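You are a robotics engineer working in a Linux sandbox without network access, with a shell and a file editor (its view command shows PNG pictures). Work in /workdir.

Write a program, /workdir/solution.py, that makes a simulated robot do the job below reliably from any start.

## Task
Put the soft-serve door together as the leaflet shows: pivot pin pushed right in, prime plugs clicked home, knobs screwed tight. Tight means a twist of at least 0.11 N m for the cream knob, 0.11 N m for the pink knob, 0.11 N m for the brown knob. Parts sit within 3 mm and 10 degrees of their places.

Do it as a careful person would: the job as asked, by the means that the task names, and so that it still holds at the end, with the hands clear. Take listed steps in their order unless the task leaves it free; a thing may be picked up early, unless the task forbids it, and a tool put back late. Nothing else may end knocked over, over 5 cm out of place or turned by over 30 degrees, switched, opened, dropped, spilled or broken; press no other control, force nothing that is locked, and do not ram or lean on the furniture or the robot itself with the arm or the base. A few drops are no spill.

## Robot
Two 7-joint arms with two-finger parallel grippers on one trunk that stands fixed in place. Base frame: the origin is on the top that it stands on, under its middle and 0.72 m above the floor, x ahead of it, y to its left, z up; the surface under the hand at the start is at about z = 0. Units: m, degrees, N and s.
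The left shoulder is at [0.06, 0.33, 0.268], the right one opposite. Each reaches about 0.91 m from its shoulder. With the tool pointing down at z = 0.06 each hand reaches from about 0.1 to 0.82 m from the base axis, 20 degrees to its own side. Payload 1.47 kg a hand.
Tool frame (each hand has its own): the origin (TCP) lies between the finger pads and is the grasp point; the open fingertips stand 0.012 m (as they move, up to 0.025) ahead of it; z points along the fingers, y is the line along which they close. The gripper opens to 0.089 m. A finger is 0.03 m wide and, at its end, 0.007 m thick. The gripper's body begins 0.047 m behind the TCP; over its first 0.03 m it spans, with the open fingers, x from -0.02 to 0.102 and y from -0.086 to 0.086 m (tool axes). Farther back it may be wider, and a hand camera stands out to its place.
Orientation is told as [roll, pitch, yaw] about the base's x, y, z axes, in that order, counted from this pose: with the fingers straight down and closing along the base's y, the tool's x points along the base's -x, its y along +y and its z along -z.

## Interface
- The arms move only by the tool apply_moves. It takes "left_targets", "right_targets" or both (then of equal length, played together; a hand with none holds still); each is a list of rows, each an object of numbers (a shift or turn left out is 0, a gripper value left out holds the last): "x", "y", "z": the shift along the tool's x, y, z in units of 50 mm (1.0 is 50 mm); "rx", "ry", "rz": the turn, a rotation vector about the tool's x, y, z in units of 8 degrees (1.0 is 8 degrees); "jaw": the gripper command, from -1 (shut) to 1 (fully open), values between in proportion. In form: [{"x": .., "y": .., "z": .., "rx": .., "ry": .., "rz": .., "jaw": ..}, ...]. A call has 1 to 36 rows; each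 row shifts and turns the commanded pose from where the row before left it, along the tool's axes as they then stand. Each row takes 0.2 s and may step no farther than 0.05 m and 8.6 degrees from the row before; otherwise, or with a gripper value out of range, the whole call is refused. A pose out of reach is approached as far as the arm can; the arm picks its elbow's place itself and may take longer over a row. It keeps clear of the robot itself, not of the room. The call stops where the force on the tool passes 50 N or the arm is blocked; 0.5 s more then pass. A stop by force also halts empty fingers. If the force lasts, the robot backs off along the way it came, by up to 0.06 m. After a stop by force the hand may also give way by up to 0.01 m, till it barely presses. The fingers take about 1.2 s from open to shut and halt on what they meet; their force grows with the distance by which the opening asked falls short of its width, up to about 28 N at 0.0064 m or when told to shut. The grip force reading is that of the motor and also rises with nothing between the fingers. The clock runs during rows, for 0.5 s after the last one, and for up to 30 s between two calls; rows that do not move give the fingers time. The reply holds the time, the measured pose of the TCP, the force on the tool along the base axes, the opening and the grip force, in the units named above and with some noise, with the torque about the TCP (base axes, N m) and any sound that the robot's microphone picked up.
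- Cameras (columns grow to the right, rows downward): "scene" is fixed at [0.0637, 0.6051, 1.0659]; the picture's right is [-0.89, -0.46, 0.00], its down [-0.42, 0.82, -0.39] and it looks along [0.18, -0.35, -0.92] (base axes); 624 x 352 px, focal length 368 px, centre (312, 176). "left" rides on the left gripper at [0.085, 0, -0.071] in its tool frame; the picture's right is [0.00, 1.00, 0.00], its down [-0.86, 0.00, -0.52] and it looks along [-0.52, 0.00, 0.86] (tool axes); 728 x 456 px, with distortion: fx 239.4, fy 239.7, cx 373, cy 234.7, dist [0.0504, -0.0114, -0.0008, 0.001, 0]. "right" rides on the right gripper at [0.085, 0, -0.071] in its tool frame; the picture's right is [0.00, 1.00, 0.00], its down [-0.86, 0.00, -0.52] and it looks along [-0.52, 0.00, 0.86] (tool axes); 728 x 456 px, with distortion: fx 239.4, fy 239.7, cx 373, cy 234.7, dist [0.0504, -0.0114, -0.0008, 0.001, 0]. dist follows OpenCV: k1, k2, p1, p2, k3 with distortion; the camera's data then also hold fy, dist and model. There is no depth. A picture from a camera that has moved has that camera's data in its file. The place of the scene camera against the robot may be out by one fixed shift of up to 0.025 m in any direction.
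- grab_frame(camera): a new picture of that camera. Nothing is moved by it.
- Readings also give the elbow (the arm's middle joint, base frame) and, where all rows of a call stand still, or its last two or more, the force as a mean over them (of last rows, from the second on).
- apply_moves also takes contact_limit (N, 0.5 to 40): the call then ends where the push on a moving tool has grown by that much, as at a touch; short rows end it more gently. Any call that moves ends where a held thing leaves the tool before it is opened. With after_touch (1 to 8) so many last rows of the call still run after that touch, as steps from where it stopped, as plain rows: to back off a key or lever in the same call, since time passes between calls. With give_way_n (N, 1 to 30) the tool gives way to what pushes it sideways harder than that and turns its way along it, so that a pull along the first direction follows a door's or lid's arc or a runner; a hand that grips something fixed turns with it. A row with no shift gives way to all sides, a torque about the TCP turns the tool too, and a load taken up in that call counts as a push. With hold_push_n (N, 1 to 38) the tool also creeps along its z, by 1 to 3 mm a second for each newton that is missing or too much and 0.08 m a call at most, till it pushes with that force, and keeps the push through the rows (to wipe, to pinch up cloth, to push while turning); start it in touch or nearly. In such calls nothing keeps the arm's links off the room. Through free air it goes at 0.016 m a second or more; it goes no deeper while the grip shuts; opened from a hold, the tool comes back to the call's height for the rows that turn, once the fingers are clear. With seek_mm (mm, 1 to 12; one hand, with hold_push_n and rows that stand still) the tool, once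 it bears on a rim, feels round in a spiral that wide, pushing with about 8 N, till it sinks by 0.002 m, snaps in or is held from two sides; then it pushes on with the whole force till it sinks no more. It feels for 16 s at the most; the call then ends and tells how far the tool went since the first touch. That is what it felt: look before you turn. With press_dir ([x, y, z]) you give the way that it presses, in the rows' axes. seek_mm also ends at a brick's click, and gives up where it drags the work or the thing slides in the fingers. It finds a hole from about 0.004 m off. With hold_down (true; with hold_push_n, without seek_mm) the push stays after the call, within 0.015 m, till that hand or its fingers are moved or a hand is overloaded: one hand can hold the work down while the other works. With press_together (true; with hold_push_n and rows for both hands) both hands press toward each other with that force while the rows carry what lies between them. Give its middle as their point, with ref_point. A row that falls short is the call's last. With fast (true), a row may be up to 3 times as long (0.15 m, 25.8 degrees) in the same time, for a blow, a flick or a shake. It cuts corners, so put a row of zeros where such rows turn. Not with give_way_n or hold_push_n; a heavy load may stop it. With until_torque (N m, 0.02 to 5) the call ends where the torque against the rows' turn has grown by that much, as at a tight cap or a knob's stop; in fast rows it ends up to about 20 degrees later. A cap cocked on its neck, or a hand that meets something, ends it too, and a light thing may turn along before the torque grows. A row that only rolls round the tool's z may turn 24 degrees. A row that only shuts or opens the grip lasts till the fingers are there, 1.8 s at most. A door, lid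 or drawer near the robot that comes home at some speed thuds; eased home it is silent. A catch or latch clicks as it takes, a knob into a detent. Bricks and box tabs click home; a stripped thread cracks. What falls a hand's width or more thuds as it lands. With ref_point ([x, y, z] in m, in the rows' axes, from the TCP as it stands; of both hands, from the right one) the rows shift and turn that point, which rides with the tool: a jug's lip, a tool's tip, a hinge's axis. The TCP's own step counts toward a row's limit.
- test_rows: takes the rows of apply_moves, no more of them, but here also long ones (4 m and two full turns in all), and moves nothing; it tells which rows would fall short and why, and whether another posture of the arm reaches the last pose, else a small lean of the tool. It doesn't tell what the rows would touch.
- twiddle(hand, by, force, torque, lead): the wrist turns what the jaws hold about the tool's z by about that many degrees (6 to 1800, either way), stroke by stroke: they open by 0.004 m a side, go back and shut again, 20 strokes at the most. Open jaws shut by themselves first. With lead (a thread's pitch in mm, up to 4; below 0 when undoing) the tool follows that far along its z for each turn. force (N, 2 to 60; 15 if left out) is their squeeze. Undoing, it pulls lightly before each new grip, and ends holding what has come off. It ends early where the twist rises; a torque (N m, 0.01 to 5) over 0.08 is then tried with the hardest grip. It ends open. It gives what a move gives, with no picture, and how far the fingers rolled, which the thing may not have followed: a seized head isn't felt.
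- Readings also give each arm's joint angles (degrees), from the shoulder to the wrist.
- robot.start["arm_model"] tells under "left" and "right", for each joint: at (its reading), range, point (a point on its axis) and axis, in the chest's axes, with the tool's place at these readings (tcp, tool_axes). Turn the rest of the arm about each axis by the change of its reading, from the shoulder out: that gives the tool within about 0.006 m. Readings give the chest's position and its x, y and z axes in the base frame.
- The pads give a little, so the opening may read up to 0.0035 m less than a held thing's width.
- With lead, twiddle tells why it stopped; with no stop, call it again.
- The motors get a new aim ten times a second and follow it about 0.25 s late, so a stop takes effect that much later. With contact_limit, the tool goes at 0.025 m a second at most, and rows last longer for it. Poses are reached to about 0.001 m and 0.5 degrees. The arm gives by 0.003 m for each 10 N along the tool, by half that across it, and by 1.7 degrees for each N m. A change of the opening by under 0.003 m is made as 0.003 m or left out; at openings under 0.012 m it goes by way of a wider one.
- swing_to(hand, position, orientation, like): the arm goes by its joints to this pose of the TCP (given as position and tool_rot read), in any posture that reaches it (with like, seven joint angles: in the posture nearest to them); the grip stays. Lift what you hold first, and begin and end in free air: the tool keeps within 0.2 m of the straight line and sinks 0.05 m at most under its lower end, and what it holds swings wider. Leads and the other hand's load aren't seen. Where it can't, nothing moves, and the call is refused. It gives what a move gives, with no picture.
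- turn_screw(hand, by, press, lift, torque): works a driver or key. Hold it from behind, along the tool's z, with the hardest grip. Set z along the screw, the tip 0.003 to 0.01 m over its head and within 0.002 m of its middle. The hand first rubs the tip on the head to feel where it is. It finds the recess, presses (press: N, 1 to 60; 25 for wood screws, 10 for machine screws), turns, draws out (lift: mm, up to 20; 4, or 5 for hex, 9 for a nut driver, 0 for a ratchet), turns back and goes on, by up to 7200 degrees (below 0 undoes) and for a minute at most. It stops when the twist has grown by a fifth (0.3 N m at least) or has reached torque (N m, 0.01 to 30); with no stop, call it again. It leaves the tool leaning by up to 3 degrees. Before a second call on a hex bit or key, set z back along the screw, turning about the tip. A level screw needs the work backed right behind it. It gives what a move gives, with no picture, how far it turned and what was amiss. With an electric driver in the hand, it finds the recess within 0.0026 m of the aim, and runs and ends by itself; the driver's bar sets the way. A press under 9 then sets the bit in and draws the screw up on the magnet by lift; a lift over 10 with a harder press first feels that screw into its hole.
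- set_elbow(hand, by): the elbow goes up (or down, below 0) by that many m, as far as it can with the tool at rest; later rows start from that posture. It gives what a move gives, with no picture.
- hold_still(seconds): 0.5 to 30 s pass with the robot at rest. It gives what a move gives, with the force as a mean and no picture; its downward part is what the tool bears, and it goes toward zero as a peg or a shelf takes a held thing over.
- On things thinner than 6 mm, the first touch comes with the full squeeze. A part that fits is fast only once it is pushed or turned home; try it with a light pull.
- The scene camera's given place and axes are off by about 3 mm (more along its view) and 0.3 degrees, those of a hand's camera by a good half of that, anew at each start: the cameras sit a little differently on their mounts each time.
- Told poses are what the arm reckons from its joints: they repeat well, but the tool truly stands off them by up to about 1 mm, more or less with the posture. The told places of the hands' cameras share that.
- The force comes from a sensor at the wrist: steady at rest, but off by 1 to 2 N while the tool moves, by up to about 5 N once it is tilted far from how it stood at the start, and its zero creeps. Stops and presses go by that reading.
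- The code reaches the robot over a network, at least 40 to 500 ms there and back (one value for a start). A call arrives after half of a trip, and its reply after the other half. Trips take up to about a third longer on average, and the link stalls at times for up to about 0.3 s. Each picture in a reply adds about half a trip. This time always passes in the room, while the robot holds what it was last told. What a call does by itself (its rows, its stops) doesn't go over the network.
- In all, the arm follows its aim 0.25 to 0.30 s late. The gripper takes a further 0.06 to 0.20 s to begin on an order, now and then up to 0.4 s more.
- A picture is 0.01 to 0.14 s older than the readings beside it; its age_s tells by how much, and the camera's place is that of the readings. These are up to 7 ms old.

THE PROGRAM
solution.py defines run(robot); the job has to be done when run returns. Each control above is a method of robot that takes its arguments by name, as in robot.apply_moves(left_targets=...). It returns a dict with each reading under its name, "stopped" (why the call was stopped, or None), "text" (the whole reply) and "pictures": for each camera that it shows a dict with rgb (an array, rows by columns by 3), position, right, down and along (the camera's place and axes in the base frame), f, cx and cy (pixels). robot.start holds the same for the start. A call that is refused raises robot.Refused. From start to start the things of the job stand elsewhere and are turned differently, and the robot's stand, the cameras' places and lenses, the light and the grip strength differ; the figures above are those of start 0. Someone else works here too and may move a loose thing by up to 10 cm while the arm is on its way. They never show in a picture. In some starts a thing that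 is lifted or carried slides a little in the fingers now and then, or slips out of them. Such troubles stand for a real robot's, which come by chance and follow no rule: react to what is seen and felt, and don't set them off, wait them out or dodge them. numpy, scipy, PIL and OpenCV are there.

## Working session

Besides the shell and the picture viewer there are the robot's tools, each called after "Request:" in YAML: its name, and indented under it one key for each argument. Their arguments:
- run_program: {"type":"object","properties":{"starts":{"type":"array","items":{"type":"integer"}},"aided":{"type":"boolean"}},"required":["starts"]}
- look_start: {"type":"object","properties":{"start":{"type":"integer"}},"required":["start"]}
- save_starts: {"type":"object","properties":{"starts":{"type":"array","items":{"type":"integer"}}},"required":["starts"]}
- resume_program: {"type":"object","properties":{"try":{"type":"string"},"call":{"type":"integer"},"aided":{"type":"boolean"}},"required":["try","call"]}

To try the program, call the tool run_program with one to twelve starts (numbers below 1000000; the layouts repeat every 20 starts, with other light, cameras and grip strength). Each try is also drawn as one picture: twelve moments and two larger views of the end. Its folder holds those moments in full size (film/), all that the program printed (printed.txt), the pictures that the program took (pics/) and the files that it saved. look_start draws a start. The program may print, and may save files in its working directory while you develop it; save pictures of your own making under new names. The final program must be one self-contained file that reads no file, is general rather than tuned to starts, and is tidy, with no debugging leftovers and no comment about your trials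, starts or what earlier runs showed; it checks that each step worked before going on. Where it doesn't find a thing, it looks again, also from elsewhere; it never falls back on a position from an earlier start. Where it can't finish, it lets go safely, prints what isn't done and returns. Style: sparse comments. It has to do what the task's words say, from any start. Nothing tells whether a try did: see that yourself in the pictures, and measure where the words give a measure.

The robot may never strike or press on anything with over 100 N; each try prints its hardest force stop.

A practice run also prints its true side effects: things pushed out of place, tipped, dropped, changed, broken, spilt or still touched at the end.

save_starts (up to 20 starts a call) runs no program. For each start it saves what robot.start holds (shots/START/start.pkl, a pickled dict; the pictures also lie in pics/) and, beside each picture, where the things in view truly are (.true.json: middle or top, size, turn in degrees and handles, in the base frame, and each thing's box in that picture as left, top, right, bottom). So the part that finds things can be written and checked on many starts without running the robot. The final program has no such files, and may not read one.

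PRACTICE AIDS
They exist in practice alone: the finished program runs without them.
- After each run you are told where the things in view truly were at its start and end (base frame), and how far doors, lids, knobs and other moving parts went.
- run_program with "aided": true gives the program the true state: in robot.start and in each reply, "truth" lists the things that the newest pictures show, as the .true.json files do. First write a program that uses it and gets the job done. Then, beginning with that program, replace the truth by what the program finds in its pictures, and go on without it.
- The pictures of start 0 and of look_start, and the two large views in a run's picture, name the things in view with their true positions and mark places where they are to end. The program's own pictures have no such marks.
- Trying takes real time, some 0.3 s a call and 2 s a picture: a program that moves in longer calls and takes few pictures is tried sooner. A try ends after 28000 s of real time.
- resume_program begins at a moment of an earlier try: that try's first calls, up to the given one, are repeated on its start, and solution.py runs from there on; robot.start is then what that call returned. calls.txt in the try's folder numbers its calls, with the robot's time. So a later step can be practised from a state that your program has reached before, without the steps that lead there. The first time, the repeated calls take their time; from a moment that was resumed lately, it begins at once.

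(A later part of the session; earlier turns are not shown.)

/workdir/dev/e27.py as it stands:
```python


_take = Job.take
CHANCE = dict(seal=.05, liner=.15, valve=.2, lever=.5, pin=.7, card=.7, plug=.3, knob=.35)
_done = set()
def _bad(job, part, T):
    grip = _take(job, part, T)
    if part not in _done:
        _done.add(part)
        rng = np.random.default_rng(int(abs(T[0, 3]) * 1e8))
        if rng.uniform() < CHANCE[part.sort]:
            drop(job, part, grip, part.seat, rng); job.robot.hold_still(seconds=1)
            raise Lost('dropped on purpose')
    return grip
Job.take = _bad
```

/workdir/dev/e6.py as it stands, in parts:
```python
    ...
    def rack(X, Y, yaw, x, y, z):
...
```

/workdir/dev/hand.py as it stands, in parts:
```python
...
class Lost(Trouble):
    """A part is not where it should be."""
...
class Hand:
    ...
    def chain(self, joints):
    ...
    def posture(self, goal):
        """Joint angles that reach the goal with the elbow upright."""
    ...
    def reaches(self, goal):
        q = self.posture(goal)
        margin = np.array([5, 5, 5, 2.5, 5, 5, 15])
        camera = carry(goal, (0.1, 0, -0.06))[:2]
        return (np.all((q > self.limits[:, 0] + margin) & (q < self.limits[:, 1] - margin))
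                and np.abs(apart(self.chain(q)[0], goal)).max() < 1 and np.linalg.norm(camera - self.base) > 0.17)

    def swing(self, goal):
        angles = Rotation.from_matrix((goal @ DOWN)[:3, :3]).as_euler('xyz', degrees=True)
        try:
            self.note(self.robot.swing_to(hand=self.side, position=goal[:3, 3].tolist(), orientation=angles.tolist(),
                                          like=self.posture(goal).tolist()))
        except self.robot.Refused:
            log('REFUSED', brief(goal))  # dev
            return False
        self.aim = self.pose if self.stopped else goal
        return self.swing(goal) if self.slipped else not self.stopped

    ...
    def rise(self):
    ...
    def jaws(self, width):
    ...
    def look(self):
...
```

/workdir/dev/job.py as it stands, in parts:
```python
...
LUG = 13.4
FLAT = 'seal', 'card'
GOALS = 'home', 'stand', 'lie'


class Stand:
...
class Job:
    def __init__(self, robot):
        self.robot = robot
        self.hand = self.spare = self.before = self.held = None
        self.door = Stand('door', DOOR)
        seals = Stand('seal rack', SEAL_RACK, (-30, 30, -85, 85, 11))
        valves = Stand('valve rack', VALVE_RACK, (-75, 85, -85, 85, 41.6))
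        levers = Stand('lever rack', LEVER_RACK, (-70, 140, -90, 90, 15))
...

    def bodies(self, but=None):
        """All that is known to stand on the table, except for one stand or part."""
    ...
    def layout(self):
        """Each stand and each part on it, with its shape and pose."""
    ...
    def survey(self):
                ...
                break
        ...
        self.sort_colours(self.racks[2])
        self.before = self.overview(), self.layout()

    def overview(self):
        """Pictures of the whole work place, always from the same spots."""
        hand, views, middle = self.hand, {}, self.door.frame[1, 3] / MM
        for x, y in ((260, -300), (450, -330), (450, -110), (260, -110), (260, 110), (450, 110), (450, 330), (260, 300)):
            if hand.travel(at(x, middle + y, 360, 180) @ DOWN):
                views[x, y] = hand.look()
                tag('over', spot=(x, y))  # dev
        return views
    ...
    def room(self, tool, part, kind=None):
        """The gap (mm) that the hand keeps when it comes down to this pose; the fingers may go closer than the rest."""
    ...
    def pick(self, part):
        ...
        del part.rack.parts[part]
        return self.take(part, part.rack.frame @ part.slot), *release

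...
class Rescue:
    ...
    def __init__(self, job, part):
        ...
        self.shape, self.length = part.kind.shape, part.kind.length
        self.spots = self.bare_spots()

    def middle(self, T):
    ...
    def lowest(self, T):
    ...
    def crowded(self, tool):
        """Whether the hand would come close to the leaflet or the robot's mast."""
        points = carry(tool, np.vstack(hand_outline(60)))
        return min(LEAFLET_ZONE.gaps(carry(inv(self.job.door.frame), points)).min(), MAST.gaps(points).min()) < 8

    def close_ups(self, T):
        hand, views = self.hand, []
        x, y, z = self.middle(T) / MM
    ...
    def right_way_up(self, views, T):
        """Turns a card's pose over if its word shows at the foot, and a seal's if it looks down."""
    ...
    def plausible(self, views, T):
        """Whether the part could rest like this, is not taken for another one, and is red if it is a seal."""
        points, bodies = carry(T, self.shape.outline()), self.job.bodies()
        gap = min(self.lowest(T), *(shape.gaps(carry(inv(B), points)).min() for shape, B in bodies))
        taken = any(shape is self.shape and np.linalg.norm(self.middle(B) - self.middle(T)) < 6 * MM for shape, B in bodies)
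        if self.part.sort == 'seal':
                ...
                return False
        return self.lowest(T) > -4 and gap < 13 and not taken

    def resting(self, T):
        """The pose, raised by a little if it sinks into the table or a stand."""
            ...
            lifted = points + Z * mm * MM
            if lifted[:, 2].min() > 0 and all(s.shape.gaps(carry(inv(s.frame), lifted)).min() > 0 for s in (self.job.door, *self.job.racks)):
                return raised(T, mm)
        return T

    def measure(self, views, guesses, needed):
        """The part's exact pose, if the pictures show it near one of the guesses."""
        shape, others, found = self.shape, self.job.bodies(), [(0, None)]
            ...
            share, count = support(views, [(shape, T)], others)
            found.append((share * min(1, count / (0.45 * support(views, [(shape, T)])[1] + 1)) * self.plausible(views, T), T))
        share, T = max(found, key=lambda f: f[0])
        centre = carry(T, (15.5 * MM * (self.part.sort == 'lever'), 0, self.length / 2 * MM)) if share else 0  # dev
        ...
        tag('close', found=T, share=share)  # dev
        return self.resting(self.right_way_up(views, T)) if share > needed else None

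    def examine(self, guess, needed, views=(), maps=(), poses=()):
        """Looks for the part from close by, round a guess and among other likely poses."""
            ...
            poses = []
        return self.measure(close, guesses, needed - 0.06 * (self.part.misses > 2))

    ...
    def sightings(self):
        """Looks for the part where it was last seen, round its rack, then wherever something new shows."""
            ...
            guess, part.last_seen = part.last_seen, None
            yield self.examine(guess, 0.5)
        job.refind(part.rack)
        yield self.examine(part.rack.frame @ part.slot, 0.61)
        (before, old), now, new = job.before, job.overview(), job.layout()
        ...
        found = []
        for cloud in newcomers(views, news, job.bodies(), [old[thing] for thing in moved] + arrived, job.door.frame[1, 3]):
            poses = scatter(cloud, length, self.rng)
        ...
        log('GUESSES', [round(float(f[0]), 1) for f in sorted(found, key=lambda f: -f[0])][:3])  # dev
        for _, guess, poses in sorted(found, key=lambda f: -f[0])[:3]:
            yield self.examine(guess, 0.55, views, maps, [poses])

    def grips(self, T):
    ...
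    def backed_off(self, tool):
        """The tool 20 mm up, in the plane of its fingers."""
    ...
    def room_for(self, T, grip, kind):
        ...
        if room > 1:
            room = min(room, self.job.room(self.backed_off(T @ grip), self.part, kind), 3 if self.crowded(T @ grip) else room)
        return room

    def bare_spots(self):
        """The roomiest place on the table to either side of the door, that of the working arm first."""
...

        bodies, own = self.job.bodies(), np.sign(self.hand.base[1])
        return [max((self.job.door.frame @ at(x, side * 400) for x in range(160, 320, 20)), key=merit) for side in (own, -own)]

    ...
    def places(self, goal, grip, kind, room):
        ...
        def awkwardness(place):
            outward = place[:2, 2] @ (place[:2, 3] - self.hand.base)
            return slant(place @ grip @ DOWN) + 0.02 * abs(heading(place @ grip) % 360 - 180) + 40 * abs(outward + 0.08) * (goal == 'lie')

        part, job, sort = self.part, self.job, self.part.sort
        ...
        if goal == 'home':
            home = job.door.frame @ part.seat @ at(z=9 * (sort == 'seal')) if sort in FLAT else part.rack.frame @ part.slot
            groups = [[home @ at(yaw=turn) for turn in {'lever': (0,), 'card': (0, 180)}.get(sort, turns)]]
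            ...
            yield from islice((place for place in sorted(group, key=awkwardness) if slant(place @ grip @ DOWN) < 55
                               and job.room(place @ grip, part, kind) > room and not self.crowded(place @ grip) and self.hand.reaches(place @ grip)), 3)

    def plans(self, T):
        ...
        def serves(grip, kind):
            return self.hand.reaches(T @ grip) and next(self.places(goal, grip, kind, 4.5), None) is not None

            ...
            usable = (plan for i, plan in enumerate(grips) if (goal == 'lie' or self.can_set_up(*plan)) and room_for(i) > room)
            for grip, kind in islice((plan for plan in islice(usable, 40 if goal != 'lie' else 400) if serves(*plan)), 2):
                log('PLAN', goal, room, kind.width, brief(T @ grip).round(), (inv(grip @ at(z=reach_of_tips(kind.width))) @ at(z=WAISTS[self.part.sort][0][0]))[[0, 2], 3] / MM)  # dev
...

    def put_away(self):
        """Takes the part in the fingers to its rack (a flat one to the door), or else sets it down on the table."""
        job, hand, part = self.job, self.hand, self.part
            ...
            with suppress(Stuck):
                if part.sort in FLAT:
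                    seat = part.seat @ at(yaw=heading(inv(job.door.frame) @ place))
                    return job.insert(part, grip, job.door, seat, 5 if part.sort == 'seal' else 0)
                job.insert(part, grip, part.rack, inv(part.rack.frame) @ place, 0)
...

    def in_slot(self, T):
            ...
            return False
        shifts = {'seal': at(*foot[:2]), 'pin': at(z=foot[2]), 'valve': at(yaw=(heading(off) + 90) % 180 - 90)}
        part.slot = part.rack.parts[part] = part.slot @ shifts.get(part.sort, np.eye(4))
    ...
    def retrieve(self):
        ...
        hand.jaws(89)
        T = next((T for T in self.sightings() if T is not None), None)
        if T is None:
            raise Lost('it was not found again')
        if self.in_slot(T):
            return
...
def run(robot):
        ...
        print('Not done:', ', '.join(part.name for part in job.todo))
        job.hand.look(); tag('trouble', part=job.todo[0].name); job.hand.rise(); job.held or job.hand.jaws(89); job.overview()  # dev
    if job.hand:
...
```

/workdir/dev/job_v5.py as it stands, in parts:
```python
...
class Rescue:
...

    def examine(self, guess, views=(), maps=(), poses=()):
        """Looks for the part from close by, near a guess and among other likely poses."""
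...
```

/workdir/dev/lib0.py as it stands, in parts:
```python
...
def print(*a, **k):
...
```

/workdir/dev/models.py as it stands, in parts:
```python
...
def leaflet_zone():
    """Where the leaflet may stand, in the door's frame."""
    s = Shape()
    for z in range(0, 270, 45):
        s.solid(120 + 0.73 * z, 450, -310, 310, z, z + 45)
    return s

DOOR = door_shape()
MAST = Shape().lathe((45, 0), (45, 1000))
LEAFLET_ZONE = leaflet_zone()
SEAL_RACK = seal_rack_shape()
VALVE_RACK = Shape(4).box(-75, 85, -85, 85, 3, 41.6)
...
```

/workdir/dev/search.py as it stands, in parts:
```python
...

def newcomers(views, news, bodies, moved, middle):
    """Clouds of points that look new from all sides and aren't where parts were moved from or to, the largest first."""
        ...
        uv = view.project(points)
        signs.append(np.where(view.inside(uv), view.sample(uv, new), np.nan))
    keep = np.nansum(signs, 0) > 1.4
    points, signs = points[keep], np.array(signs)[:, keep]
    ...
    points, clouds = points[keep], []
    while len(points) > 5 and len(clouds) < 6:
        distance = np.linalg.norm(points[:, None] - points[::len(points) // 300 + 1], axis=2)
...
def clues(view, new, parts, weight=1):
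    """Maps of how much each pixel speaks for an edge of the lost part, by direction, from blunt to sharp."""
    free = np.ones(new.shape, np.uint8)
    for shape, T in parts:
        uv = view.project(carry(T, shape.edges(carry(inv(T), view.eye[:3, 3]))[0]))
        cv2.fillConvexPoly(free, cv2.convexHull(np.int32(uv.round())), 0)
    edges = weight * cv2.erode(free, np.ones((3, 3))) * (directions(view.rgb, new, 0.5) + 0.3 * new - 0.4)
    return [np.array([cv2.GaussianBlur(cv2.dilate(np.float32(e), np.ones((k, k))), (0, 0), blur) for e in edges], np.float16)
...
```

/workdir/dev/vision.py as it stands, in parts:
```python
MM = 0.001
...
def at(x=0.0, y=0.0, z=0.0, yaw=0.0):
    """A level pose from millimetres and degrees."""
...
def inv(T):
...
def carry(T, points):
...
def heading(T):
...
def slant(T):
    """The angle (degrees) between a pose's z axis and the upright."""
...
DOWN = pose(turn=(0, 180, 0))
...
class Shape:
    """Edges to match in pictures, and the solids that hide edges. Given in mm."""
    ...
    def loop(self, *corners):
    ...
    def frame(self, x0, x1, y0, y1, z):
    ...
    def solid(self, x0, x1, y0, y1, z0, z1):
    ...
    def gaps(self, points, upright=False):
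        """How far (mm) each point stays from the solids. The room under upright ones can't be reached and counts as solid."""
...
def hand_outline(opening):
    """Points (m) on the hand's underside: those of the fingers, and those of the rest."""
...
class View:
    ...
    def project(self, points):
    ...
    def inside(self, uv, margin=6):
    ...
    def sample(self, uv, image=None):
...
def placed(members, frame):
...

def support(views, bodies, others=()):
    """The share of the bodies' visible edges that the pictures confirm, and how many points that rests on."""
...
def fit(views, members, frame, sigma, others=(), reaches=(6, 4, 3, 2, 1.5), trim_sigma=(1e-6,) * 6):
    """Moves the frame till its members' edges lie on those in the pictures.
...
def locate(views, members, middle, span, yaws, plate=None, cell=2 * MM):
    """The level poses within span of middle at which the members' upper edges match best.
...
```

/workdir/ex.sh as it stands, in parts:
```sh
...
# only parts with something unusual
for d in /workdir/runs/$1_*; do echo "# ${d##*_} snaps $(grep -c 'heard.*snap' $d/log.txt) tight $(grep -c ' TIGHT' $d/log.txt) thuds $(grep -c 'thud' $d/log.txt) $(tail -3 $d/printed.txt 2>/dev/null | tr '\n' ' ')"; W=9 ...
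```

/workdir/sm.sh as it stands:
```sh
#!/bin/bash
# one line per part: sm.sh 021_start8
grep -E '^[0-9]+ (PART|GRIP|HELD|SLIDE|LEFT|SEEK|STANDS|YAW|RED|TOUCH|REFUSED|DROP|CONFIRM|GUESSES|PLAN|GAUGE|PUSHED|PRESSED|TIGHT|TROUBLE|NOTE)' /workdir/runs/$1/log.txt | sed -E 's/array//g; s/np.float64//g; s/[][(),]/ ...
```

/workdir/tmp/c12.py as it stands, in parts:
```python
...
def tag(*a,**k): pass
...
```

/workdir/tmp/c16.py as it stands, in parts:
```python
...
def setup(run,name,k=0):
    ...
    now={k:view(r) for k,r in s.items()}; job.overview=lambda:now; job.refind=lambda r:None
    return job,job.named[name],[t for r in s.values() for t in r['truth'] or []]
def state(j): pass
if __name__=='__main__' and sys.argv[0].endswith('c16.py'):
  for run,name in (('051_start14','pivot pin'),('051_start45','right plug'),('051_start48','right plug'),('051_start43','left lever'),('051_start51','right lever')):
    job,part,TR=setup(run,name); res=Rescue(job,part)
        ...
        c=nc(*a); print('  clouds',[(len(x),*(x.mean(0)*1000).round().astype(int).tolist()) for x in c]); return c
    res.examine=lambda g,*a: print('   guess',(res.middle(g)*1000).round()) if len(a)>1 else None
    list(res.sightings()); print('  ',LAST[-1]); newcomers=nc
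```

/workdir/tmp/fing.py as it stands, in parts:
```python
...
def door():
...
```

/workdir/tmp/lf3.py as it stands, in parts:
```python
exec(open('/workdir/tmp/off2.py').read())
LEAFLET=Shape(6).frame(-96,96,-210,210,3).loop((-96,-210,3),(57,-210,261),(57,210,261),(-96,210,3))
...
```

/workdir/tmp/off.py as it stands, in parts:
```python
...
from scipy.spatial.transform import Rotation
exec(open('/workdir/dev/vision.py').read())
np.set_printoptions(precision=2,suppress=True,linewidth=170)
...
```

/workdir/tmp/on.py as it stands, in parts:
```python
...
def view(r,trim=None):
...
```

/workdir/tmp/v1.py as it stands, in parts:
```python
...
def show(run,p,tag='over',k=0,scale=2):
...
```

```bash
cd /workdir; python3 - <<'E'
def edit(p,pairs):
    s=open(p).read()
    for a,b in pairs:
        assert s.count(a)==1,(s.count(a),a); s=s.replace(a,b)
    open(p,'w').write(s)
edit('dev/models.py',[('''    """Where the leaflet may stand, in the door's frame."""
    s = Shape()
    for z in range(0, 270, 45):
        s.solid(120 + 0.73 * z, 450, -310, 310, z, z + 45)
''','''    s = Shape()
    for z in range(0, 270, 30):
        s.solid(0.59 * z - 96, 96, -210, 210, z, z + 30)
'''),("LEAFLET_ZONE = leaflet_zone()\n","LEAFLET = Shape(6).frame(-96, 96, -210, 210, 3).loop((-96, -210, 3), (57, -210, 261), (57, 210, 261), (-96, 210, 3))\nLEAFLET_ZONE = leaflet_zone()\n")])
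edit('dev/search.py',[('''def newcomers(views''','''def unmasked(view, parts):
    """A mask of the picture that is 0 where these parts show."""
    free = np.ones(view.rgb.shape[:2], np.uint8)
    for shape, T in parts:
        uv = view.project(carry(T, shape.edges(carry(inv(T), view.eye[:3, 3]))[0]))
        cv2.fillConvexPoly(free, cv2.convexHull(np.int32(uv.round())), 0)
    return cv2.erode(free, np.ones((3, 3)))


def newcomers(views'''),
("""        signs.append(np.where(view.inside(uv), view.sample(uv, new), np.nan))
""","""        free = cv2.erode(unmasked(view, moved), np.ones((3, 3)))
        signs.append(np.where(view.inside(uv) * view.sample(uv, free), view.sample(uv, new), np.nan))
"""),
("""    free = np.ones(new.shape, np.uint8)
    for shape, T in parts:
        uv = view.project(carry(T, shape.edges(carry(inv(T), view.eye[:3, 3]))[0]))
        cv2.fillConvexPoly(free, cv2.convexHull(np.int32(uv.round())), 0)
    edges = weight * cv2.erode(free, np.ones((3, 3))) * (""","""    edges = weight * unmasked(view, parts) * (""")])
edit('dev/hand.py',[("2.5, 5, 5, 15])","2.5, 5, 5, 9])"),
("    def swing(self, goal):",'''    def forearm(self, goal):
        """Points along the middle of the forearm and the wrist when the tool is at the goal."""
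        elbow, wrist, _, flange = self.chain(self.posture(goal))[1][3:]
        return np.r_[np.linspace(elbow, wrist, 12), np.linspace(wrist, flange, 5)]

    def swing(self, goal):''')])
edit('dev/job.py',[("self.spare = self.before = self.held","self.spare = self.before = self.leaflet = self.held"),
("""        self.before = self.overview(), self.layout()
""","""        self.before = self.overview(), self.layout()
        self.leaflet = self.find_leaflet(list(self.before[0].values()))

    def find_leaflet(self, views):
        members, behind = [(LEAFLET, np.eye(4))], carry(self.door.frame, (0.32, 0, 0))[:2]
        guesses = [locate(views, members, behind, (0.1, 0.2), yaw + np.arange(-3, 4, 2), cell=3 * MM)[0][1] for yaw in range(-24, 25, 8)]
        frames = [fit(views, members, guess, (10, 30, 1, 0.05, 0.05, 3), reaches=(12, 8, 5, 3, 2))[0] for guess in guesses]
        return LEAFLET_ZONE, max(frames, key=lambda frame: support(views, placed(members, frame))[0])
"""),
('''        """Whether the hand would come close to the leaflet or the robot's mast."""
        points = carry(tool, np.vstack(hand_outline(60)))
        return min(LEAFLET_ZONE.gaps(carry(inv(self.job.door.frame), points)).min(), MAST.gaps(points).min()) < 8
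''','''        """Whether the hand would come close to the leaflet or the robot's mast."""
        return clearance(carry(tool, np.vstack(hand_outline(50))), self.fixtures) < 5

    def within_reach(self, tool):
        return self.hand.reaches(tool) and clearance(self.hand.forearm(tool), self.job.bodies(self.part) + self.fixtures) > 72
'''),
("""        self.spots = self.bare_spots()
""","""        self.fixtures = [job.leaflet, (MAST, np.eye(4))]
        self.spots = self.bare_spots()
"""),
("""        gap = min(self.lowest(T), *(shape.gaps(carry(inv(B), points)).min() for shape, B in bodies))
""","""        gap = min(self.lowest(T), clearance(points, bodies))
"""),
("return self.lowest(T) > -4 and gap < 13 and not taken","return self.lowest(T) > -4 and gap < 13 and not taken and clearance(self.middle(T)[None], self.fixtures) > 0"),
("""            if lifted[:, 2].min() > 0 and all(s.shape.gaps(carry(inv(s.frame), lifted)).min() > 0 for s in (self.job.door, *self.job.racks)):
""","""            if lifted[:, 2].min() > 0 and clearance(lifted, [(s.shape, s.frame) for s in (self.job.door, *self.job.racks)]) > 0:
"""),
('''    def measure(self, views, guesses, needed):
        """The part's exact pose, if the pictures show it near one of the guesses."""''','''    def measure(self, views, guesses):
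        """How well the pictures show the part near one of the guesses, and its exact pose there."""'''),
("""            found.append((share * min(1, count / (0.45 * support(views, [(shape, T)])[1] + 1)) * self.plausible(views, T), T))
""","""            share *= min(1, count / (0.45 * support(views, [(shape, T)])[1] + 1))
            on_door = DOOR.gaps(carry(inv(self.job.door.frame), self.middle(T)[None]))[0] < 25
            found.append(((share - 0.08 * on_door) * self.plausible(views, T), T))
"""),
("        return self.resting(self.right_way_up(views, T)) if share > needed else None\n","        return share, self.resting(self.right_way_up(views, T)) if share else None\n"),
("def examine(self, guess, needed, views","def examine(self, guess, views"),
("self.measure(close, guesses, needed - 0.06 * (self.part.misses > 2))","self.measure(close, guesses)"),
("""            yield self.examine(guess, 0.5)
""","""            share, T = self.examine(guess)
            yield share + 0.07, T
"""),
("part.rack.frame @ part.slot, 0.61)","part.rack.frame @ part.slot)"),
("newcomers(views, news, job.bodies(), ","newcomers(views, news, job.bodies() + self.fixtures, "),
("""        for _, guess, poses in sorted(found, key=lambda f: -f[0])[:3]:
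            yield self.examine(guess, 0.55, views, maps, [poses])
""",'''        for _, guess, poses in sorted(found, key=lambda f: -f[0]):
            yield self.examine(guess, views, maps, [poses])

    def search(self):
        """The part's pose by the first sure sighting, or else by the best fair one."""
        best = 0, None
        for sighting in self.sightings():
            best = max(best, sighting, key=lambda s: s[0])
            if best[0] > 0.63:
                break
        if best[0] < (0.5 if self.part.misses > 2 else 0.55):
            raise Lost('it was not found again')
        return best[1]
'''),
("""        T = next((T for T in self.sightings() if T is not None), None)
        if T is None:
            raise Lost('it was not found again')
""","""        T = self.search()
"""),
("""            room = min(room, self.job.room(self.backed_off(T @ grip), self.part, kind), 3 if self.crowded(T @ grip) else room)
""","""            room = 0 if self.crowded(T @ grip) else min(room, self.job.room(self.backed_off(T @ grip), self.part, kind))
"""),
("bodies, own = self.job.bodies(), np.sign","bodies, own = self.job.bodies() + self.fixtures, np.sign"),
("""            outward = place[:2, 2] @ (place[:2, 3] - self.hand.base)
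            return slant(place @ grip @ DOWN) + 0.02 * abs(heading(place @ grip) % 360 - 180) + 40 * abs(outward + 0.08) * (goal == 'lie')
""","""            return slant(place @ grip @ DOWN) + 0.02 * abs(heading(place @ grip) % 360 - 180) + 30 * place[0, 2] * (goal == 'lie')
"""),
("home = job.door.frame @ part.seat @ at(z=9 * (sort == 'seal')) if sort in FLAT else","home = job.door.frame @ part.seat @ at(z=DIRECT[sort] + 4 * (sort == 'seal')) if sort in DIRECT else"),
("and not self.crowded(place @ grip) and self.hand.reaches(place @ grip)), 3)","and not self.crowded(place @ grip) and self.within_reach(place @ grip)), 3)"),
("return self.hand.reaches(T @ grip) and next(","return self.within_reach(T @ grip) and next("),
("islice(usable, 40 if goal != 'lie' else 400)","islice(usable, 400 if goal == 'lie' else 120)"),
("to its rack (a flat one to the door), or else","to its rack or straight to the door, or else"),
("""                if part.sort in FLAT:
                    seat""","""                if part.sort in DIRECT:
                    seat"""),
("job.door, seat, 5 if part.sort == 'seal' else 0)","job.door, seat, DIRECT[part.sort])"),
("FLAT = 'seal', 'card'\n","FLAT = 'seal', 'card'\n# The parts that go straight to the door once they are found again, and how far short of the seat they are let go.\nDIRECT = {'seal': 5, 'card': 0, 'plug': 12}\n"),
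("'pin': at(z=foot[2])","'pin': at(z=min(foot[2], 0))"),
("job.hand.look(); tag('trouble', part=job.todo[0].name); job.hand.rise(); job.held or job.hand.jaws(89); job.overview()  # dev","job.hand.look(); tag('trouble', part=job.todo[0].name, state=state(job))  # dev"),
])
edit('dev/vision.py',[("def support(views",'''def clearance(points, bodies):
    return min(shape.gaps(carry(inv(T), points)).min() for shape, T in bodies)


def support(views''')])
E
python3 - <<'E'
p='/workdir/tmp/off2.py'; s=open(p).read()
s=s.replace("    return job\n","    job.leaflet=LEAFLET_ZONE,job.door.frame@at(300)\n    return job\n"); open(p,'w').write(s)
p='/workdir/tmp/c16.py'; s=open(p).read()
s=s.replace("    now={k","    job.leaflet=job.find_leaflet(list(job.before[0].values()))\n    now={k").replace("if len(a)>1","if a").replace("('051_start45','right plug'),","('051_start45','chocolate card'),('051_start48','middle valve'),('051_start48','pivot pin'),('051_start21','left valve'),('051_start51','middle lever'),").replace("print('   guess',(res.middle(g)*1000).round())","print((res.middle(g)*1000).round(),end=' ')"); open(p,'w').write(s)
E
python3 tmp/c16.py
```

```text
051_start14 pivot pin [(297, -511, 39), (448, -398, 6)]
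  clouds [(307, 237, -129, 145), (143, 240, -196, 144), (66, 401, -365, 10), (52, 289, 92, 9), (11, 258, -299, 14), (6, 352, -550, 7)]
[ 201. -148.  103.] [ 203. -139.  124.] [ 451. -400.    6.] [ 231. -248.   16.] [ 365. -484.   59.] [261. 142.   8.]    ('GUESSES', [0.3, 0.3, -0.0])
051_start45 chocolate card [(248, -427, 11), (278, -195, 152)]
  clouds [(903, 256, -424, 25), (230, 232, -228, 146), (159, 235, -311, 143), (71, 277, 8, 10), (48, 380, -193, 14), (41, 305, -626, 14)]
[ 248. -425.   12.] [ 216. -257.  138.] [ 203. -267.  114.] [280.   4.  26.] [ 264. -611.   37.] [ 376. -237.   34.]    ('GUESSES', [1.7, 0.5, 0.5])
051_start48 middle valve [(72, 468, 48), (236, 304, 122), (299, 496, 12)]
  clouds [(1151, 310, 487, 24), (450, 233, 259, 149), (80, 183, 468, 10), (34, 232, 194, 145), (23, 222, 327, 145), (16, 183, 527, 5)]
[300. 495.  11.] [224. 215. 132.] [228. 246. 138.] [219. 284. 132.] [171. 420.  27.] [167. 466.  13.]    ('GUESSES', [1.5, 0.7, 0.6])
051_start48 pivot pin [(302, 13, 18)]
  clouds [(475, 297, 49, 20), (311, 231, 270, 148), (257, 249, 207, 143), (180, 327, -40, 36), (51, 181, 468, 9), (49, 111, 360, 15)]
[303.  15.  21.] [302.  15.  20.] [262. 264. 125.] [263. 265. 128.] [153. 275.  11.] [175. 380.  27.]    ('GUESSES', [2.6, 2.6, 0.3])
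051_start21 left valve [(7, 731, 12), (67, 536, 48), (80, 482, 48)]
  clouds [(1169, 28, 713, 29), (374, 232, 258, 150), (291, 151, 149, 31), (323, 219, 563, 136), (133, -10, 766, 9), (185, 191, 516, 14)]
[  5. 732.  11.] [  5. 732.  11.] [223. 243. 132.] [196. 180.  67.] [181. 524. 148.] [177. 446.  21.]    ('GUESSES', [1.8, 1.7, 0.5])
051_start51 middle lever [(103, -566, 54), (154, -621, 42), (219, -195, 173)]
  clouds [(318, 234, -229, 146), (159, 91, -567, 39), (92, 294, 30, 13), (136, 232, -292, 148), (8, 310, 30, 112), (4, 148, -336, 58)]
[ 219. -259.  152.] [ 218. -258.  151.] [ 181. -300.   75.] [  96. -566.   38.] [295.  58.  11.] [306. -10. 103.]    ('GUESSES', [0.5, 0.5, 0.1])
051_start48 right plug []
  clouds [(196, 239, 187, 142), (166, 239, 315, 144), (75, 112, 360, 18), (76, 28, 568, 60), (66, 183, 468, 11), (163, 244, 249, 148)]
[221. 170. 129.] [223. 212. 136.] [228. 280. 150.] [ 21. 574.  48.] [108. 361.  16.] [185. 473.  13.]    ('GUESSES', [0.2, 0.2, 0.2])
051_start43 left lever [(181, -68, 42), (196, -121, 42), (197, 82, 23)]
  clouds [(443, 197, 75, 20), (308, 230, 268, 148), (132, 225, 474, 14), (194, 240, 202, 144), (14, 238, 532, 6), (4, 587, 132, 42)]
[225. 256. 156.] [223. 243. 154.] [195.  78.   9.] [228. 497.  14.] [227. 499.  13.] [558. 171.  32.]    ('GUESSES', [0.5, 0.5, 0.2])
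051_start51 right lever [(218, -250, 173), (219, -195, 173), (224, -556, 22)]
  clouds [(610, 183, -393, 25), (287, 232, -541, 29), (252, 233, -281, 147), (212, 236, -210, 147), (107, 295, 34, 14), (9, 273, -309, 123)]
[ 237. -548.   21.] [ 227. -257.  161.] [ 227. -258.  157.] [ 262. -286.  124.] [ 185. -397.   34.] [293.  29.   8.]    ('GUESSES', [0.7, 0.4, 0.4])
```

```bash
cd /workdir; sed -i 's/len(clouds) < 6/len(clouds) < 8/' dev/search.py; python3 tmp/mc.py '[9,12,13,15,17]' 2 6; ./mk.sh head.py debug.py vision.py models.py search.py hand.py job.py e27.py
```

```text
left lever Rl6w17(2) Rs2w11(2) Rl6w11(5) Ts2w11(1) Rl6w11(2) Rl6w11(2)
pivot pin Rl6w17(3) Rh6w6(0) Rh2w6(4) Rh6w6(1) Rh6w6(2) Th6w6(1)
vanilla card Tl2w50(1) Rl6w50(1) Th2w50(0) Rl2w50(1) Th2w50(0) Tl2w50(1)
left plug Rh6w18(1) Rl6w18(5) Tl1w10(1) Rl6w18(2) Rh6w18(1) Rh6w18(1)
cream knob Rh2w26(3) Rl6w18(1) Rh6w26(0) Rh6w26(0) Rh6w26(0) Rh6w26(0)
```

Request:
run_program:
  starts: [14,21,43,45,48,30]
  aided: true

```text
start 14: the program ran to its end; ended at 1596 s after 1092 calls; force stops 0; side effects: none; picture: runs/052_start14/film.png
truly, at the start (base frame, m): spout seal middle [0.327, 0.18, 0.021], turned -89.0 degrees; spout liner middle [0.188, 0.196, 0.052], turned -71.0 degrees; draw valve middle [0.136, 0.178, 0.048], turned -71.0 degrees; draw lever middle [0.21, -0.424, 0.042], turned -71.0 degrees; spout seal middle [0.327, 0.125, 0.021], turned -89.0 degrees; spout liner middle [0.206, 0.144, 0.052], turned -71.0 degrees; draw valve middle [0.154, 0.126, 0.048], turned -71.0 degrees; draw lever middle [0.227, -0.476, 0.042], turned -71.0 degrees; spout seal middle [0.328, 0.07, 0.021], turned -89.0 degrees; spout liner middle [0.224, 0.091, 0.052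], turned -71.0 degrees; draw valve middle [0.172, 0.074, 0.048], turned -71.0 degrees; draw lever middle [0.245, -0.528, 0.042], turned -71.0 degrees; pivot pin middle [0.332, -0.444, 0.032], turned 33.0 degrees; vanilla card middle [0.173, -0.537, 0.045], turned -71.0 degrees; chocolate card middle [0.148, -0.461, 0.045], turned -71.0 degrees; cream knob middle [0.279, -0.458, 0.039], turned -71.0 degrees
truly, at the end (base frame, m): spout seal middle [0.236, -0.095, 0.124], turned -98.0 degrees; spout liner middle [0.236, -0.095, 0.091], turned -60.0 degrees; draw valve middle [0.136, 0.178, 0.048], turned -71.0 degrees; draw lever middle [0.21, -0.424, 0.042], turned -71.0 degrees; spout seal middle [0.236, -0.15, 0.124], turned -90.0 degrees; spout liner middle [0.236, -0.15, 0.091], turned -90.0 degrees; draw valve middle [0.154, 0.126, 0.048], turned -71.0 degrees; draw lever middle [0.227, -0.476, 0.042], turned -71.0 degrees; spout seal middle [0.235, -0.204, 0.124], turned -90.0 degrees; spout liner middle [0.471, -0.621, 0.014], turned 160.0 degrees; draw valve middle [0.172, 0.074, 0.048], turned -71.0 degrees; draw lever middle [0.245, -0.528, 0.042], turned -71.0 degrees; pivot pin middle [0.332, -0.444, 0.032], turned 33.0 degrees; vanilla card middle [0.173, -0.537, 0.045], turned -71.0 degrees; chocolate card middle [0.148, -0.461, 0.045], turned -71.0 degrees; cream knob middle [0.279, -0.458, 0.039], turned -71.0 degrees
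Stopped before the right liner was fitted: it was not found again.
Not done: right liner, left valve, middle valve, right valve, left lever, middle lever, right lever, pivot pin, vanilla card, chocolate card, left plug, right plug, cream knob, pink knob, brown knob

start 21: the program ran to its end; ended at 2694 s after 1875 calls; force stops 22, the hardest at 75 N; side effects: none; picture: runs/052_start21/film.png
truly, at the start (base frame, m): spout seal middle [0.327, 0.556, 0.021], turned -109.0 degrees; spout liner middle [0.108, 0.602, 0.052], turned -76.0 degrees; draw valve middle [0.055, 0.589, 0.048], turned -76.0 degrees; draw lever middle [0.201, 0.009, 0.042], turned -77.0 degrees; spout seal middle [0.309, 0.504, 0.021], turned -109.0 degrees; spout liner middle [0.121, 0.549, 0.052], turned -76.0 degrees; draw valve middle [0.067, 0.536, 0.048], turned -76.0 degrees; draw lever middle [0.213, -0.044, 0.042], turned -77.0 degrees; spout seal middle [0.291, 0.452, 0.021], turned -109.0 degrees; spout liner middle [0.134, 0.495, 0.052], turned -76.0 degrees; draw valve middle [0.08, 0.482, 0.048], turned -76.0 degrees; draw lever middle [0.225, -0.098, 0.042], turned -77.0 degrees; pivot pin middle [0.321, -0.023, 0.032], turned 26.0 degrees; vanilla card middle [0.153, -0.099, 0.045], turned -77.0 degrees; chocolate card middle [0.136, -0.021, 0.045], turned -77.0 degrees; cream knob middle [0.266, -0.032, 0.039], turned -77.0 degrees
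truly, at the end (base frame, m): spout liner middle [0.235, 0.305, 0.091], turned -91.0 degrees; draw valve middle [0.235, 0.305, 0.122], turned -90.0 degrees; draw lever middle [0.219, 0.304, 0.173], turned -90.0 degrees; spout seal middle [0.236, 0.251, 0.124], turned -89.0 degrees; spout liner middle [0.236, 0.25, 0.091], turned -95.0 degrees; draw valve middle [0.236, 0.25, 0.122], turned -89.0 degrees; draw lever middle [0.218, 0.251, 0.173], turned -90.0 degrees; spout liner middle [0.236, 0.195, 0.091], turned -90.0 degrees; draw valve middle [0.235, 0.195, 0.122], turned -92.0 degrees; draw lever middle [0.219, 0.195, 0.173], turned -90.0 degrees; pivot pin middle [0.203, 0.237, 0.147], turned 0.0 degrees; vanilla card middle [0.053, -0.112, 0.002], turned 33.0 degrees; chocolate card middle [0.135, -0.019, 0.045], turned -78.0 degrees; cream knob middle [0.266, -0.032, 0.039], turned -77.0 degrees; pink knob middle [0.278, -0.086, 0.039], turned -77.0 degrees; brown knob middle [0.254, 0.021, 0.039], turned -77.0 degrees
Stopped before the vanilla card was fitted: there is no place to set it down.
Not done: vanilla card, chocolate card, left plug, right plug, cream knob, pink knob, brown knob

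start 43: the program ran to its end; ended at 2270 s after 1059 calls; force stops 0; side effects: none; picture: runs/052_start43/film.png
truly, at the start (base frame, m): spout seal middle [0.344, 0.632, 0.021], turned -114.0 degrees; spout liner middle [0.194, 0.575, 0.052], turned -108.0 degrees; draw valve middle [0.142, 0.592, 0.048], turned -108.0 degrees; draw lever middle [0.167, -0.015, 0.042], turned -75.0 degrees; spout seal middle [0.321, 0.582, 0.021], turned -114.0 degrees; spout liner middle [0.177, 0.523, 0.052], turned -108.0 degrees; draw valve middle [0.125, 0.54, 0.048], turned -108.0 degrees; draw lever middle [0.181, -0.068, 0.042], turned -75.0 degrees; spout seal middle [0.298, 0.532, 0.021], turned -114.0 degrees; spout liner middle [0.16, 0.471, 0.052], turned -108.0 degrees; draw valve middle [0.108, 0.488, 0.048], turned -108.0 degrees; draw lever middle [0.196, -0.121, 0.042], turned -75.0 degrees; pivot pin middle [0.288, -0.042, 0.032], turned 29.0 degrees; vanilla card middle [0.124, -0.126, 0.045], turned -75.0 degrees; chocolate card middle [0.103, -0.049, 0.045], turned -75.0 degrees; cream knob middle [0.234, -0.054, 0.039], turned -75.0 degrees
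truly, at the end (base frame, m): spout seal middle [0.236, 0.305, 0.124], turned -93.0 degrees; spout liner middle [0.236, 0.305, 0.091], turned -78.0 degrees; draw valve middle [0.236, 0.304, 0.122], turned -93.0 degrees; draw lever middle [0.219, 0.305, 0.173], turned -90.0 degrees; spout seal middle [0.236, 0.249, 0.124], turned -88.0 degrees; spout liner middle [0.236, 0.249, 0.091], turned -90.0 degrees; draw valve middle [0.236, 0.249, 0.122], turned -91.0 degrees; draw lever middle [0.219, 0.249, 0.173], turned -92.0 degrees; spout liner middle [0.236, 0.195, 0.091], turned -124.0 degrees; draw valve middle [0.236, 0.194, 0.122], turned -94.0 degrees; draw lever middle [0.219, 0.195, 0.173], turned -91.0 degrees; pivot pin middle [0.203, 0.236, 0.147], turned 1.0 degrees; vanilla card middle [0.278, 0.305, 0.152], turned -91.0 degrees; chocolate card middle [0.278, 0.195, 0.152], turned -90.0 degrees; cream knob middle [0.203, 0.305, 0.221], turned -90.0 degrees; pink knob middle [0.203, 0.25, 0.221], turned -92.0 degrees

start 45: the program ran to its end; ended at 2171 s after 1005 calls; force stops 0; side effects: none; picture: runs/052_start45/film.png
truly, at the start (base frame, m): spout seal middle [0.384, 0.039, 0.021], turned -109.0 degrees; spout liner middle [0.215, 0.117, 0.052], turned -88.0 degrees; draw valve middle [0.16, 0.115, 0.048], turned -88.0 degrees; draw lever middle [0.192, -0.467, 0.042], turned -98.0 degrees; spout seal middle [0.366, -0.013, 0.021], turned -109.0 degrees; spout liner middle [0.217, 0.062, 0.052], turned -88.0 degrees; draw valve middle [0.162, 0.06, 0.048], turned -88.0 degrees; draw lever middle [0.184, -0.522, 0.042], turned -98.0 degrees; spout seal middle [0.348, -0.064, 0.021], turned -109.0 degrees;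 spout liner middle [0.219, 0.007, 0.052], turned -88.0 degrees; draw valve middle [0.164, 0.005, 0.048], turned -88.0 degrees; draw lever middle [0.176, -0.576, 0.042], turned -98.0 degrees; pivot pin middle [0.292, -0.541, 0.032], turned 5.0 degrees; vanilla card middle [0.108, -0.551, 0.045], turned -98.0 degrees; chocolate card middle [0.12, -0.472, 0.045], turned -98.0 degrees; cream knob middle [0.238, -0.53, 0.039], turned -98.0 degrees
truly, at the end (base frame, m): spout seal middle [0.236, -0.195, 0.124], turned -87.0 degrees; spout liner middle [0.235, -0.195, 0.091], turned -94.0 degrees; draw valve middle [0.236, -0.196, 0.122], turned -93.0 degrees; draw lever middle [0.218, -0.195, 0.173], turned -89.0 degrees; spout seal middle [0.236, -0.25, 0.124], turned -91.0 degrees; spout liner middle [0.235, -0.25, 0.091], turned -91.0 degrees; draw valve middle [0.235, -0.251, 0.122], turned -93.0 degrees; draw lever middle [0.218, -0.251, 0.173], turned -91.0 degrees; spout seal middle [0.235, -0.305, 0.124], turned -87.0 degrees; spout liner middle [0.235, -0.305, 0.091], turned -92.0 degrees; draw valve middle [0.236, -0.306, 0.122], turned -93.0 degrees; draw lever middle [0.218, -0.305, 0.173], turned -90.0 degrees; pivot pin middle [0.203, -0.263, 0.147], turned -24.0 degrees; vanilla card middle [0.278, -0.195, 0.152], turned -90.0 degrees; chocolate card middle [0.278, -0.305, 0.152], turned 90.0 degrees; cream knob middle [0.203, -0.195, 0.221], turned -89.0 degrees

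start 48: the program ran to its end; ended at 2924 s after 1513 calls; force stops 0; side effects: none; picture: runs/052_start48/film.png
truly, at the start (base frame, m): spout seal middle [0.384, 0.522, 0.021], turned -95.0 degrees; spout liner middle [0.125, 0.579, 0.052], turned -89.0 degrees; draw valve middle [0.07, 0.578, 0.048], turned -89.0 degrees; draw lever middle [0.23, -0.028, 0.042], turned -88.0 degrees; spout seal middle [0.379, 0.467, 0.021], turned -95.0 degrees; spout liner middle [0.126, 0.524, 0.052], turned -89.0 degrees; draw valve middle [0.071, 0.523, 0.048], turned -89.0 degrees; draw lever middle [0.233, -0.083, 0.042], turned -88.0 degrees; spout seal middle [0.375, 0.412, 0.021], turned -95.0 degrees; spout liner middle [0.127, 0.469, 0.052], turned -89.0 degrees; draw valve middle [0.072, 0.468, 0.048], turned -89.0 degrees; draw lever middle [0.235, -0.138, 0.042], turned -88.0 degrees; pivot pin middle [0.342, -0.082, 0.032], turned 16.0 degrees; vanilla card middle [0.164, -0.126, 0.045], turned -88.0 degrees; chocolate card middle [0.161, -0.046, 0.045], turned -88.0 degrees; cream knob middle [0.287, -0.081, 0.039], turned -88.0 degrees
truly, at the end (base frame, m): spout seal middle [0.235, 0.304, 0.124], turned -90.0 degrees; spout liner middle [0.235, 0.305, 0.091], turned -82.0 degrees; draw valve middle [0.236, 0.304, 0.122], turned -94.0 degrees; draw lever middle [0.218, 0.305, 0.173], turned -91.0 degrees; spout seal middle [0.236, 0.25, 0.124], turned -100.0 degrees; spout liner middle [0.235, 0.25, 0.091], turned -86.0 degrees; draw valve middle [0.235, 0.249, 0.122], turned -94.0 degrees; draw lever middle [0.219, 0.25, 0.173], turned -92.0 degrees; spout seal middle [0.236, 0.195, 0.124], turned -89.0 degrees; spout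 liner middle [0.236, 0.195, 0.091], turned -119.0 degrees; draw valve middle [0.236, 0.194, 0.122], turned -94.0 degrees; draw lever middle [0.219, 0.195, 0.173], turned -91.0 degrees; pivot pin middle [0.203, 0.237, 0.147], turned 173.0 degrees; vanilla card middle [0.278, 0.305, 0.152], turned -90.0 degrees; chocolate card middle [0.278, 0.194, 0.152], turned -90.0 degrees; cream knob middle [0.203, 0.305, 0.221], turned -90.0 degrees

start 30: the program ran to its end; ended at 871 s after 570 calls; force stops 0; side effects: none; picture: runs/052_start30/film.png
truly, at the start (base frame, m): spout seal middle [0.338, 0.565, 0.021], turned -104.0 degrees; spout liner middle [0.214, 0.56, 0.052], turned -109.0 degrees; draw valve middle [0.162, 0.578, 0.048], turned -109.0 degrees; draw lever middle [0.291, -0.029, 0.042], turned -116.0 degrees; spout seal middle [0.324, 0.512, 0.021], turned -104.0 degrees; spout liner middle [0.196, 0.508, 0.052], turned -109.0 degrees; draw valve middle [0.144, 0.526, 0.048], turned -109.0 degrees; draw lever middle [0.268, -0.079, 0.042], turned -116.0 degrees; spout seal middle [0.311, 0.458, 0.021], turned -104.0 degrees; spout liner middle [0.178, 0.456, 0.052], turned -109.0 degrees; draw valve middle [0.126, 0.474, 0.048], turned -109.0 degrees; draw lever middle [0.244, -0.128, 0.042], turned -116.0 degrees; pivot pin middle [0.365, -0.129, 0.032], turned -12.0 degrees; vanilla card middle [0.187, -0.084, 0.045], turned -116.0 degrees; chocolate card middle [0.221, -0.012, 0.045], turned -116.0 degrees; cream knob middle [0.317, -0.102, 0.039], turned -116.0 degrees
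truly, at the end (base frame, m): draw valve middle [0.236, 0.305, 0.122], turned -90.0 degrees; draw lever middle [0.241, -0.066, 0.022], turned 59.0 degrees; draw valve middle [0.236, 0.25, 0.122], turned -90.0 degrees; draw lever middle [0.268, -0.079, 0.042], turned -116.0 degrees; draw valve middle [0.236, 0.196, 0.122], turned -91.0 degrees; draw lever middle [0.244, -0.128, 0.042], turned -116.0 degrees; pivot pin middle [0.365, -0.129, 0.032], turned -12.0 degrees; vanilla card middle [0.187, -0.084, 0.045], turned -116.0 degrees; chocolate card middle [0.221, -0.013, 0.045], turned -116.0 degrees; cream knob middle [0.317, -0.102, 0.039], turned -116.0 degrees; pink knob middle [0.293, -0.152, 0.039], turned -116.0 degrees; brown knob middle [0.34, -0.053, 0.039], turned -116.0 degrees; door leaflet middle [0.521, 0.276, 0.133], turned -86.0 degrees; seal rest middle [0.324, 0.512, 0.01], turned -104.0 degrees
Stopped before the left lever was fitted: it lies where the fingers cannot take it.
Not done: left lever, middle lever, right lever, pivot pin, vanilla card, chocolate card, left plug, right plug, cream knob, pink knob, brown knob
```

```bash
cd /workdir; sed -i 's/s\/PRESSED\[^|\]\*\\|\/\/g/&/; s/s\/PRESSED/s\/the fingers met[^|]*\\|\/\/g; s\/(\\|(H|L|S|SEEK|YAW|RED|PUSHED|TIGHT) [^|]*)+\\|?$\/ ok\/; s\/\\|H [^|]*\/\/g; s\/PRESSED/' ex.sh; sed -i "s/grep -c 'thud' \$d\/log.txt)/grep -c 'thud' \$d\/log.txt) \$(grep -o 'so far: [0-9]* N' \$d\/log.txt | tail -1)/; s/tail -3 \$d\/printed.txt/head -1 \$d\/printed.txt/" ex.sh; W=500 ./ex.sh 052
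```

```text
# start14 snaps 0 tight 0 thuds 2  Stopped before the right liner was fitted: it was not found again. 
r liner:|DROP 0.95|C 0.53 14 85 e1|R|G0.6|C 0.22|C 0.59 14 85 e1|C 0.59 14 85 e1|C 0.62 14 85 e1|R|C 0.17|C 0.28|P lie 6 24 0 -15|TOUCH 8|C 0.6 14 86 e1|P lie 6 24 0 -30|TOUCH 11|C 0.61 14 86 e1|P lie 6 24 0 -15|it slipped out of the fingers|C 0.23|R|G0.6|C 0.33|C 0.19|C 0.46 13 86 e2|C 0.46 12 86 e2|C 0.49 13 86 e2|R|C 0.21|C 0|C 0.45|it was not found again|C 0.25|R|G0.6|C 0.35|C 0.48 12 86 e2|C 0.22|C 0.48 12 86 e2|C 0.11|C 0|C 0|C 0|it was not found again|C 0.26|R|G0.6|C 0.27|C 0.44|C 0.44|C 
# start21 snaps 0 tight 0 thuds 6  Stopped before the vanilla card was fitted: there is no place to set it down. 
m liner:|DROP 0.32|C 0.85 51 0 e1 ok
l valve:|DROP 0.06|C 0.84 47 0 e1 ok
r valve:DROP 0.02|C 0.85 47 0 e1 ok
m lever:|DROP 0.67|C 0.46 53 17 e6|G0.5|C 0.36|C 0.35|C 0.5 55 21 e9|C 0.33|C 0.19|C 0.06|C 0|C 0|it was not found again|C 0.52 55 20 e9|G0.5|C 0.42|C 0.45|C 0.16|C 0.82 53 60 e1|P lie 6 6 0 0|P lie> 0 -33|C 0.67 22 94 e1|P home 6 11 0 47|P home> 0 -47|L 9.4|SEEK 0.4|C 0.82 41 0 e1|SLIDE 0 0 0 0 0 2.5 0.43 0.5 ok
r lever:|DROP 0.14|C 0.72 38 95 e1|P lie 6 6 -1 0|P lie> 0 0|C 0.67 23 94 e1|P home 6 11 9 47|P home> 0 -47|L 3.2|C 0.83 40 1 e1 ok
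v card:DROP 0.67|C 0.55 30 100 e138|G2.4|R|C 0|C 0.67 125 93 e261|it lies where the fingers cannot take it|C 0.59 32 75 e138|G2.4|R|C 0|C 0.43|C 0.45|C 0.32|C 0.45 25 90 e549|C 0.45|C 0.27|C 0.45 25 91 e209|P lie 6 3 6 0|the grip missed it|C 0.34|C 0.33|G2.5|R|C 0|C 0.4|C 0.46 109 162 e356|C 0.38|C 0.29|C 0.43|R|C 0|R|C 0|it was not found again|C 0.63 33 85 e140|G2.5|R|C 0|C 0.46 110 91 e258|C 0.55 122 89 e364|C 0.68 94 91 e253|it lies where the fingers cannot take it|C 0.46 27 101 e145|G2.5|R|C
# start30 snaps 0 tight 0 thuds 3  Stopped before the left lever was fitted: it lies where the fingers cannot take it. 
m liner:|DROP 0.13|C 0.75 60 18 e1|P home 6 34 0 0|P home> 0 -18|L 1.0|C 0.74 51 0 e1 ok
r valve:DROP 0.08|C 0.85 47 1 e1|SLIDE 0 0 -3.5 0 0 0 0.43 0.67 ok
l lever:|DROP 0.01|C 0.79 20 95 e2|it lies where the fingers cannot take it|C 0.78 20 95 e2|it lies where the fingers cannot take it|C 0.79 21 95 e1|it lies where the fingers cannot take it|C 0.81 20 95 e2|it lies where the fingers cannot take it|C 0.81 21 94 e1|it lies where the fingers cannot take it|C 0.79 20 95 e2|it lies where the fingers cannot take it|C 0.8 22 94 e1|it lies where the fingers cannot take it|C 0.81 21 94 e1|it lies where the fingers cannot take it|TROUBLE it lies where the 
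# start43 snaps 2 tight 3 thuds 4  
r valve:DROP 0.8|C 0.8 52 85 e0|P home 6 25 25 44|P home> 0 -37|L 1.3|C 0.83 48 1 e1 ok
p pin:|DROP 0.12|C 0.78 39 100 e2|P home 6 6 0 0|P home> 0 10|L 0.5|C 0.74 31 90 e1 ok
v card:DROP 0.65|C 0.9 45 180 e1|P lie 6 50 0 -15|R|P lie> 0 45|C 0.78 1 90 e1|P home 2.5 50 2 39|P home> 0 -51 ok
b knob:|DROP 0.67|C 0.85 27 84 e1|P lie 6 26 0 0|P lie> 0 0|C 0.9 11 84 e2|P home 6 26 0 -30|P home> 0 54|L 0.9|C 0.84 38 0 e1 ok
# start45 snaps 2 tight 3 thuds 2  
l lever:DROP 0.08|C 0.76 57 34 e1|P lie 6 6 0 -15|P lie> 0 45|C 0.63 22 94 e1|P home 6 11 0 47|P home> 0 -48|L 1.5|C 0.66 41 0 e1 ok
c card:DROP 0.89|C 0.95 14 90 e3|it lies where the fingers cannot take it|C 0.96 15 88 e2|P lie 6 50 0 -30|P lie> 0 -27|C 0.79 1 90 e1|P home 2.5 50 0 47|P home> 0 -43 ok
p knob:|DROP 0.04|C 0.71 27 81 e454|P home 6 26 0 -30|P home> 0 51|L 1.0|C 0.8 38 1 e430 ok
# start48 snaps 2 tight 3 thuds 4  
l valve:|DROP 0.67|C 0.79 48 0 e0 ok
l lever:|DROP 0.76|C 0.42|G0.6|C 0.31|C 0.27|C 0.05|C 0|C 0.61 6 93 e1|C 0.26|C 0|C 0.21|P lie 6 11 0 30|P lie> 0 30|C 0.57 6 93 e1|P home 6 11 0 47|P home> 0 -46|L 1.0|C 0.67 40 1 e2 ok
r lever:|DROP 0.15|C 0.33|G1.3|R|C 0.55 8 93 e1|R|C 0.55 7 94 e1|C 0.27|C 0.38|C 0.46 110 94 e85|C 0.41|C 0.26|C 0.25|P lie 6 11 0 0|P lie> 0 0|C 0.55 7 94 e1|C 0.18|G0.5|C 0.55 8 94 e1|C 0.55 7 95 e1|C 0.31|C 0.49 110 94 e84|C 0.32|C 0|C 0.31|C 0.12|P home 6 11 0 47|P home> 0 -47|L 10.0|SEEK 0.8|C 0.63 41 1 e2 ok
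b knob:|DROP 0.59|C 0.82 11 82 e346|P home 6 26 0 -30|P home> 0 52|L 3.4|C 0.88 39 0 e386 ok
```

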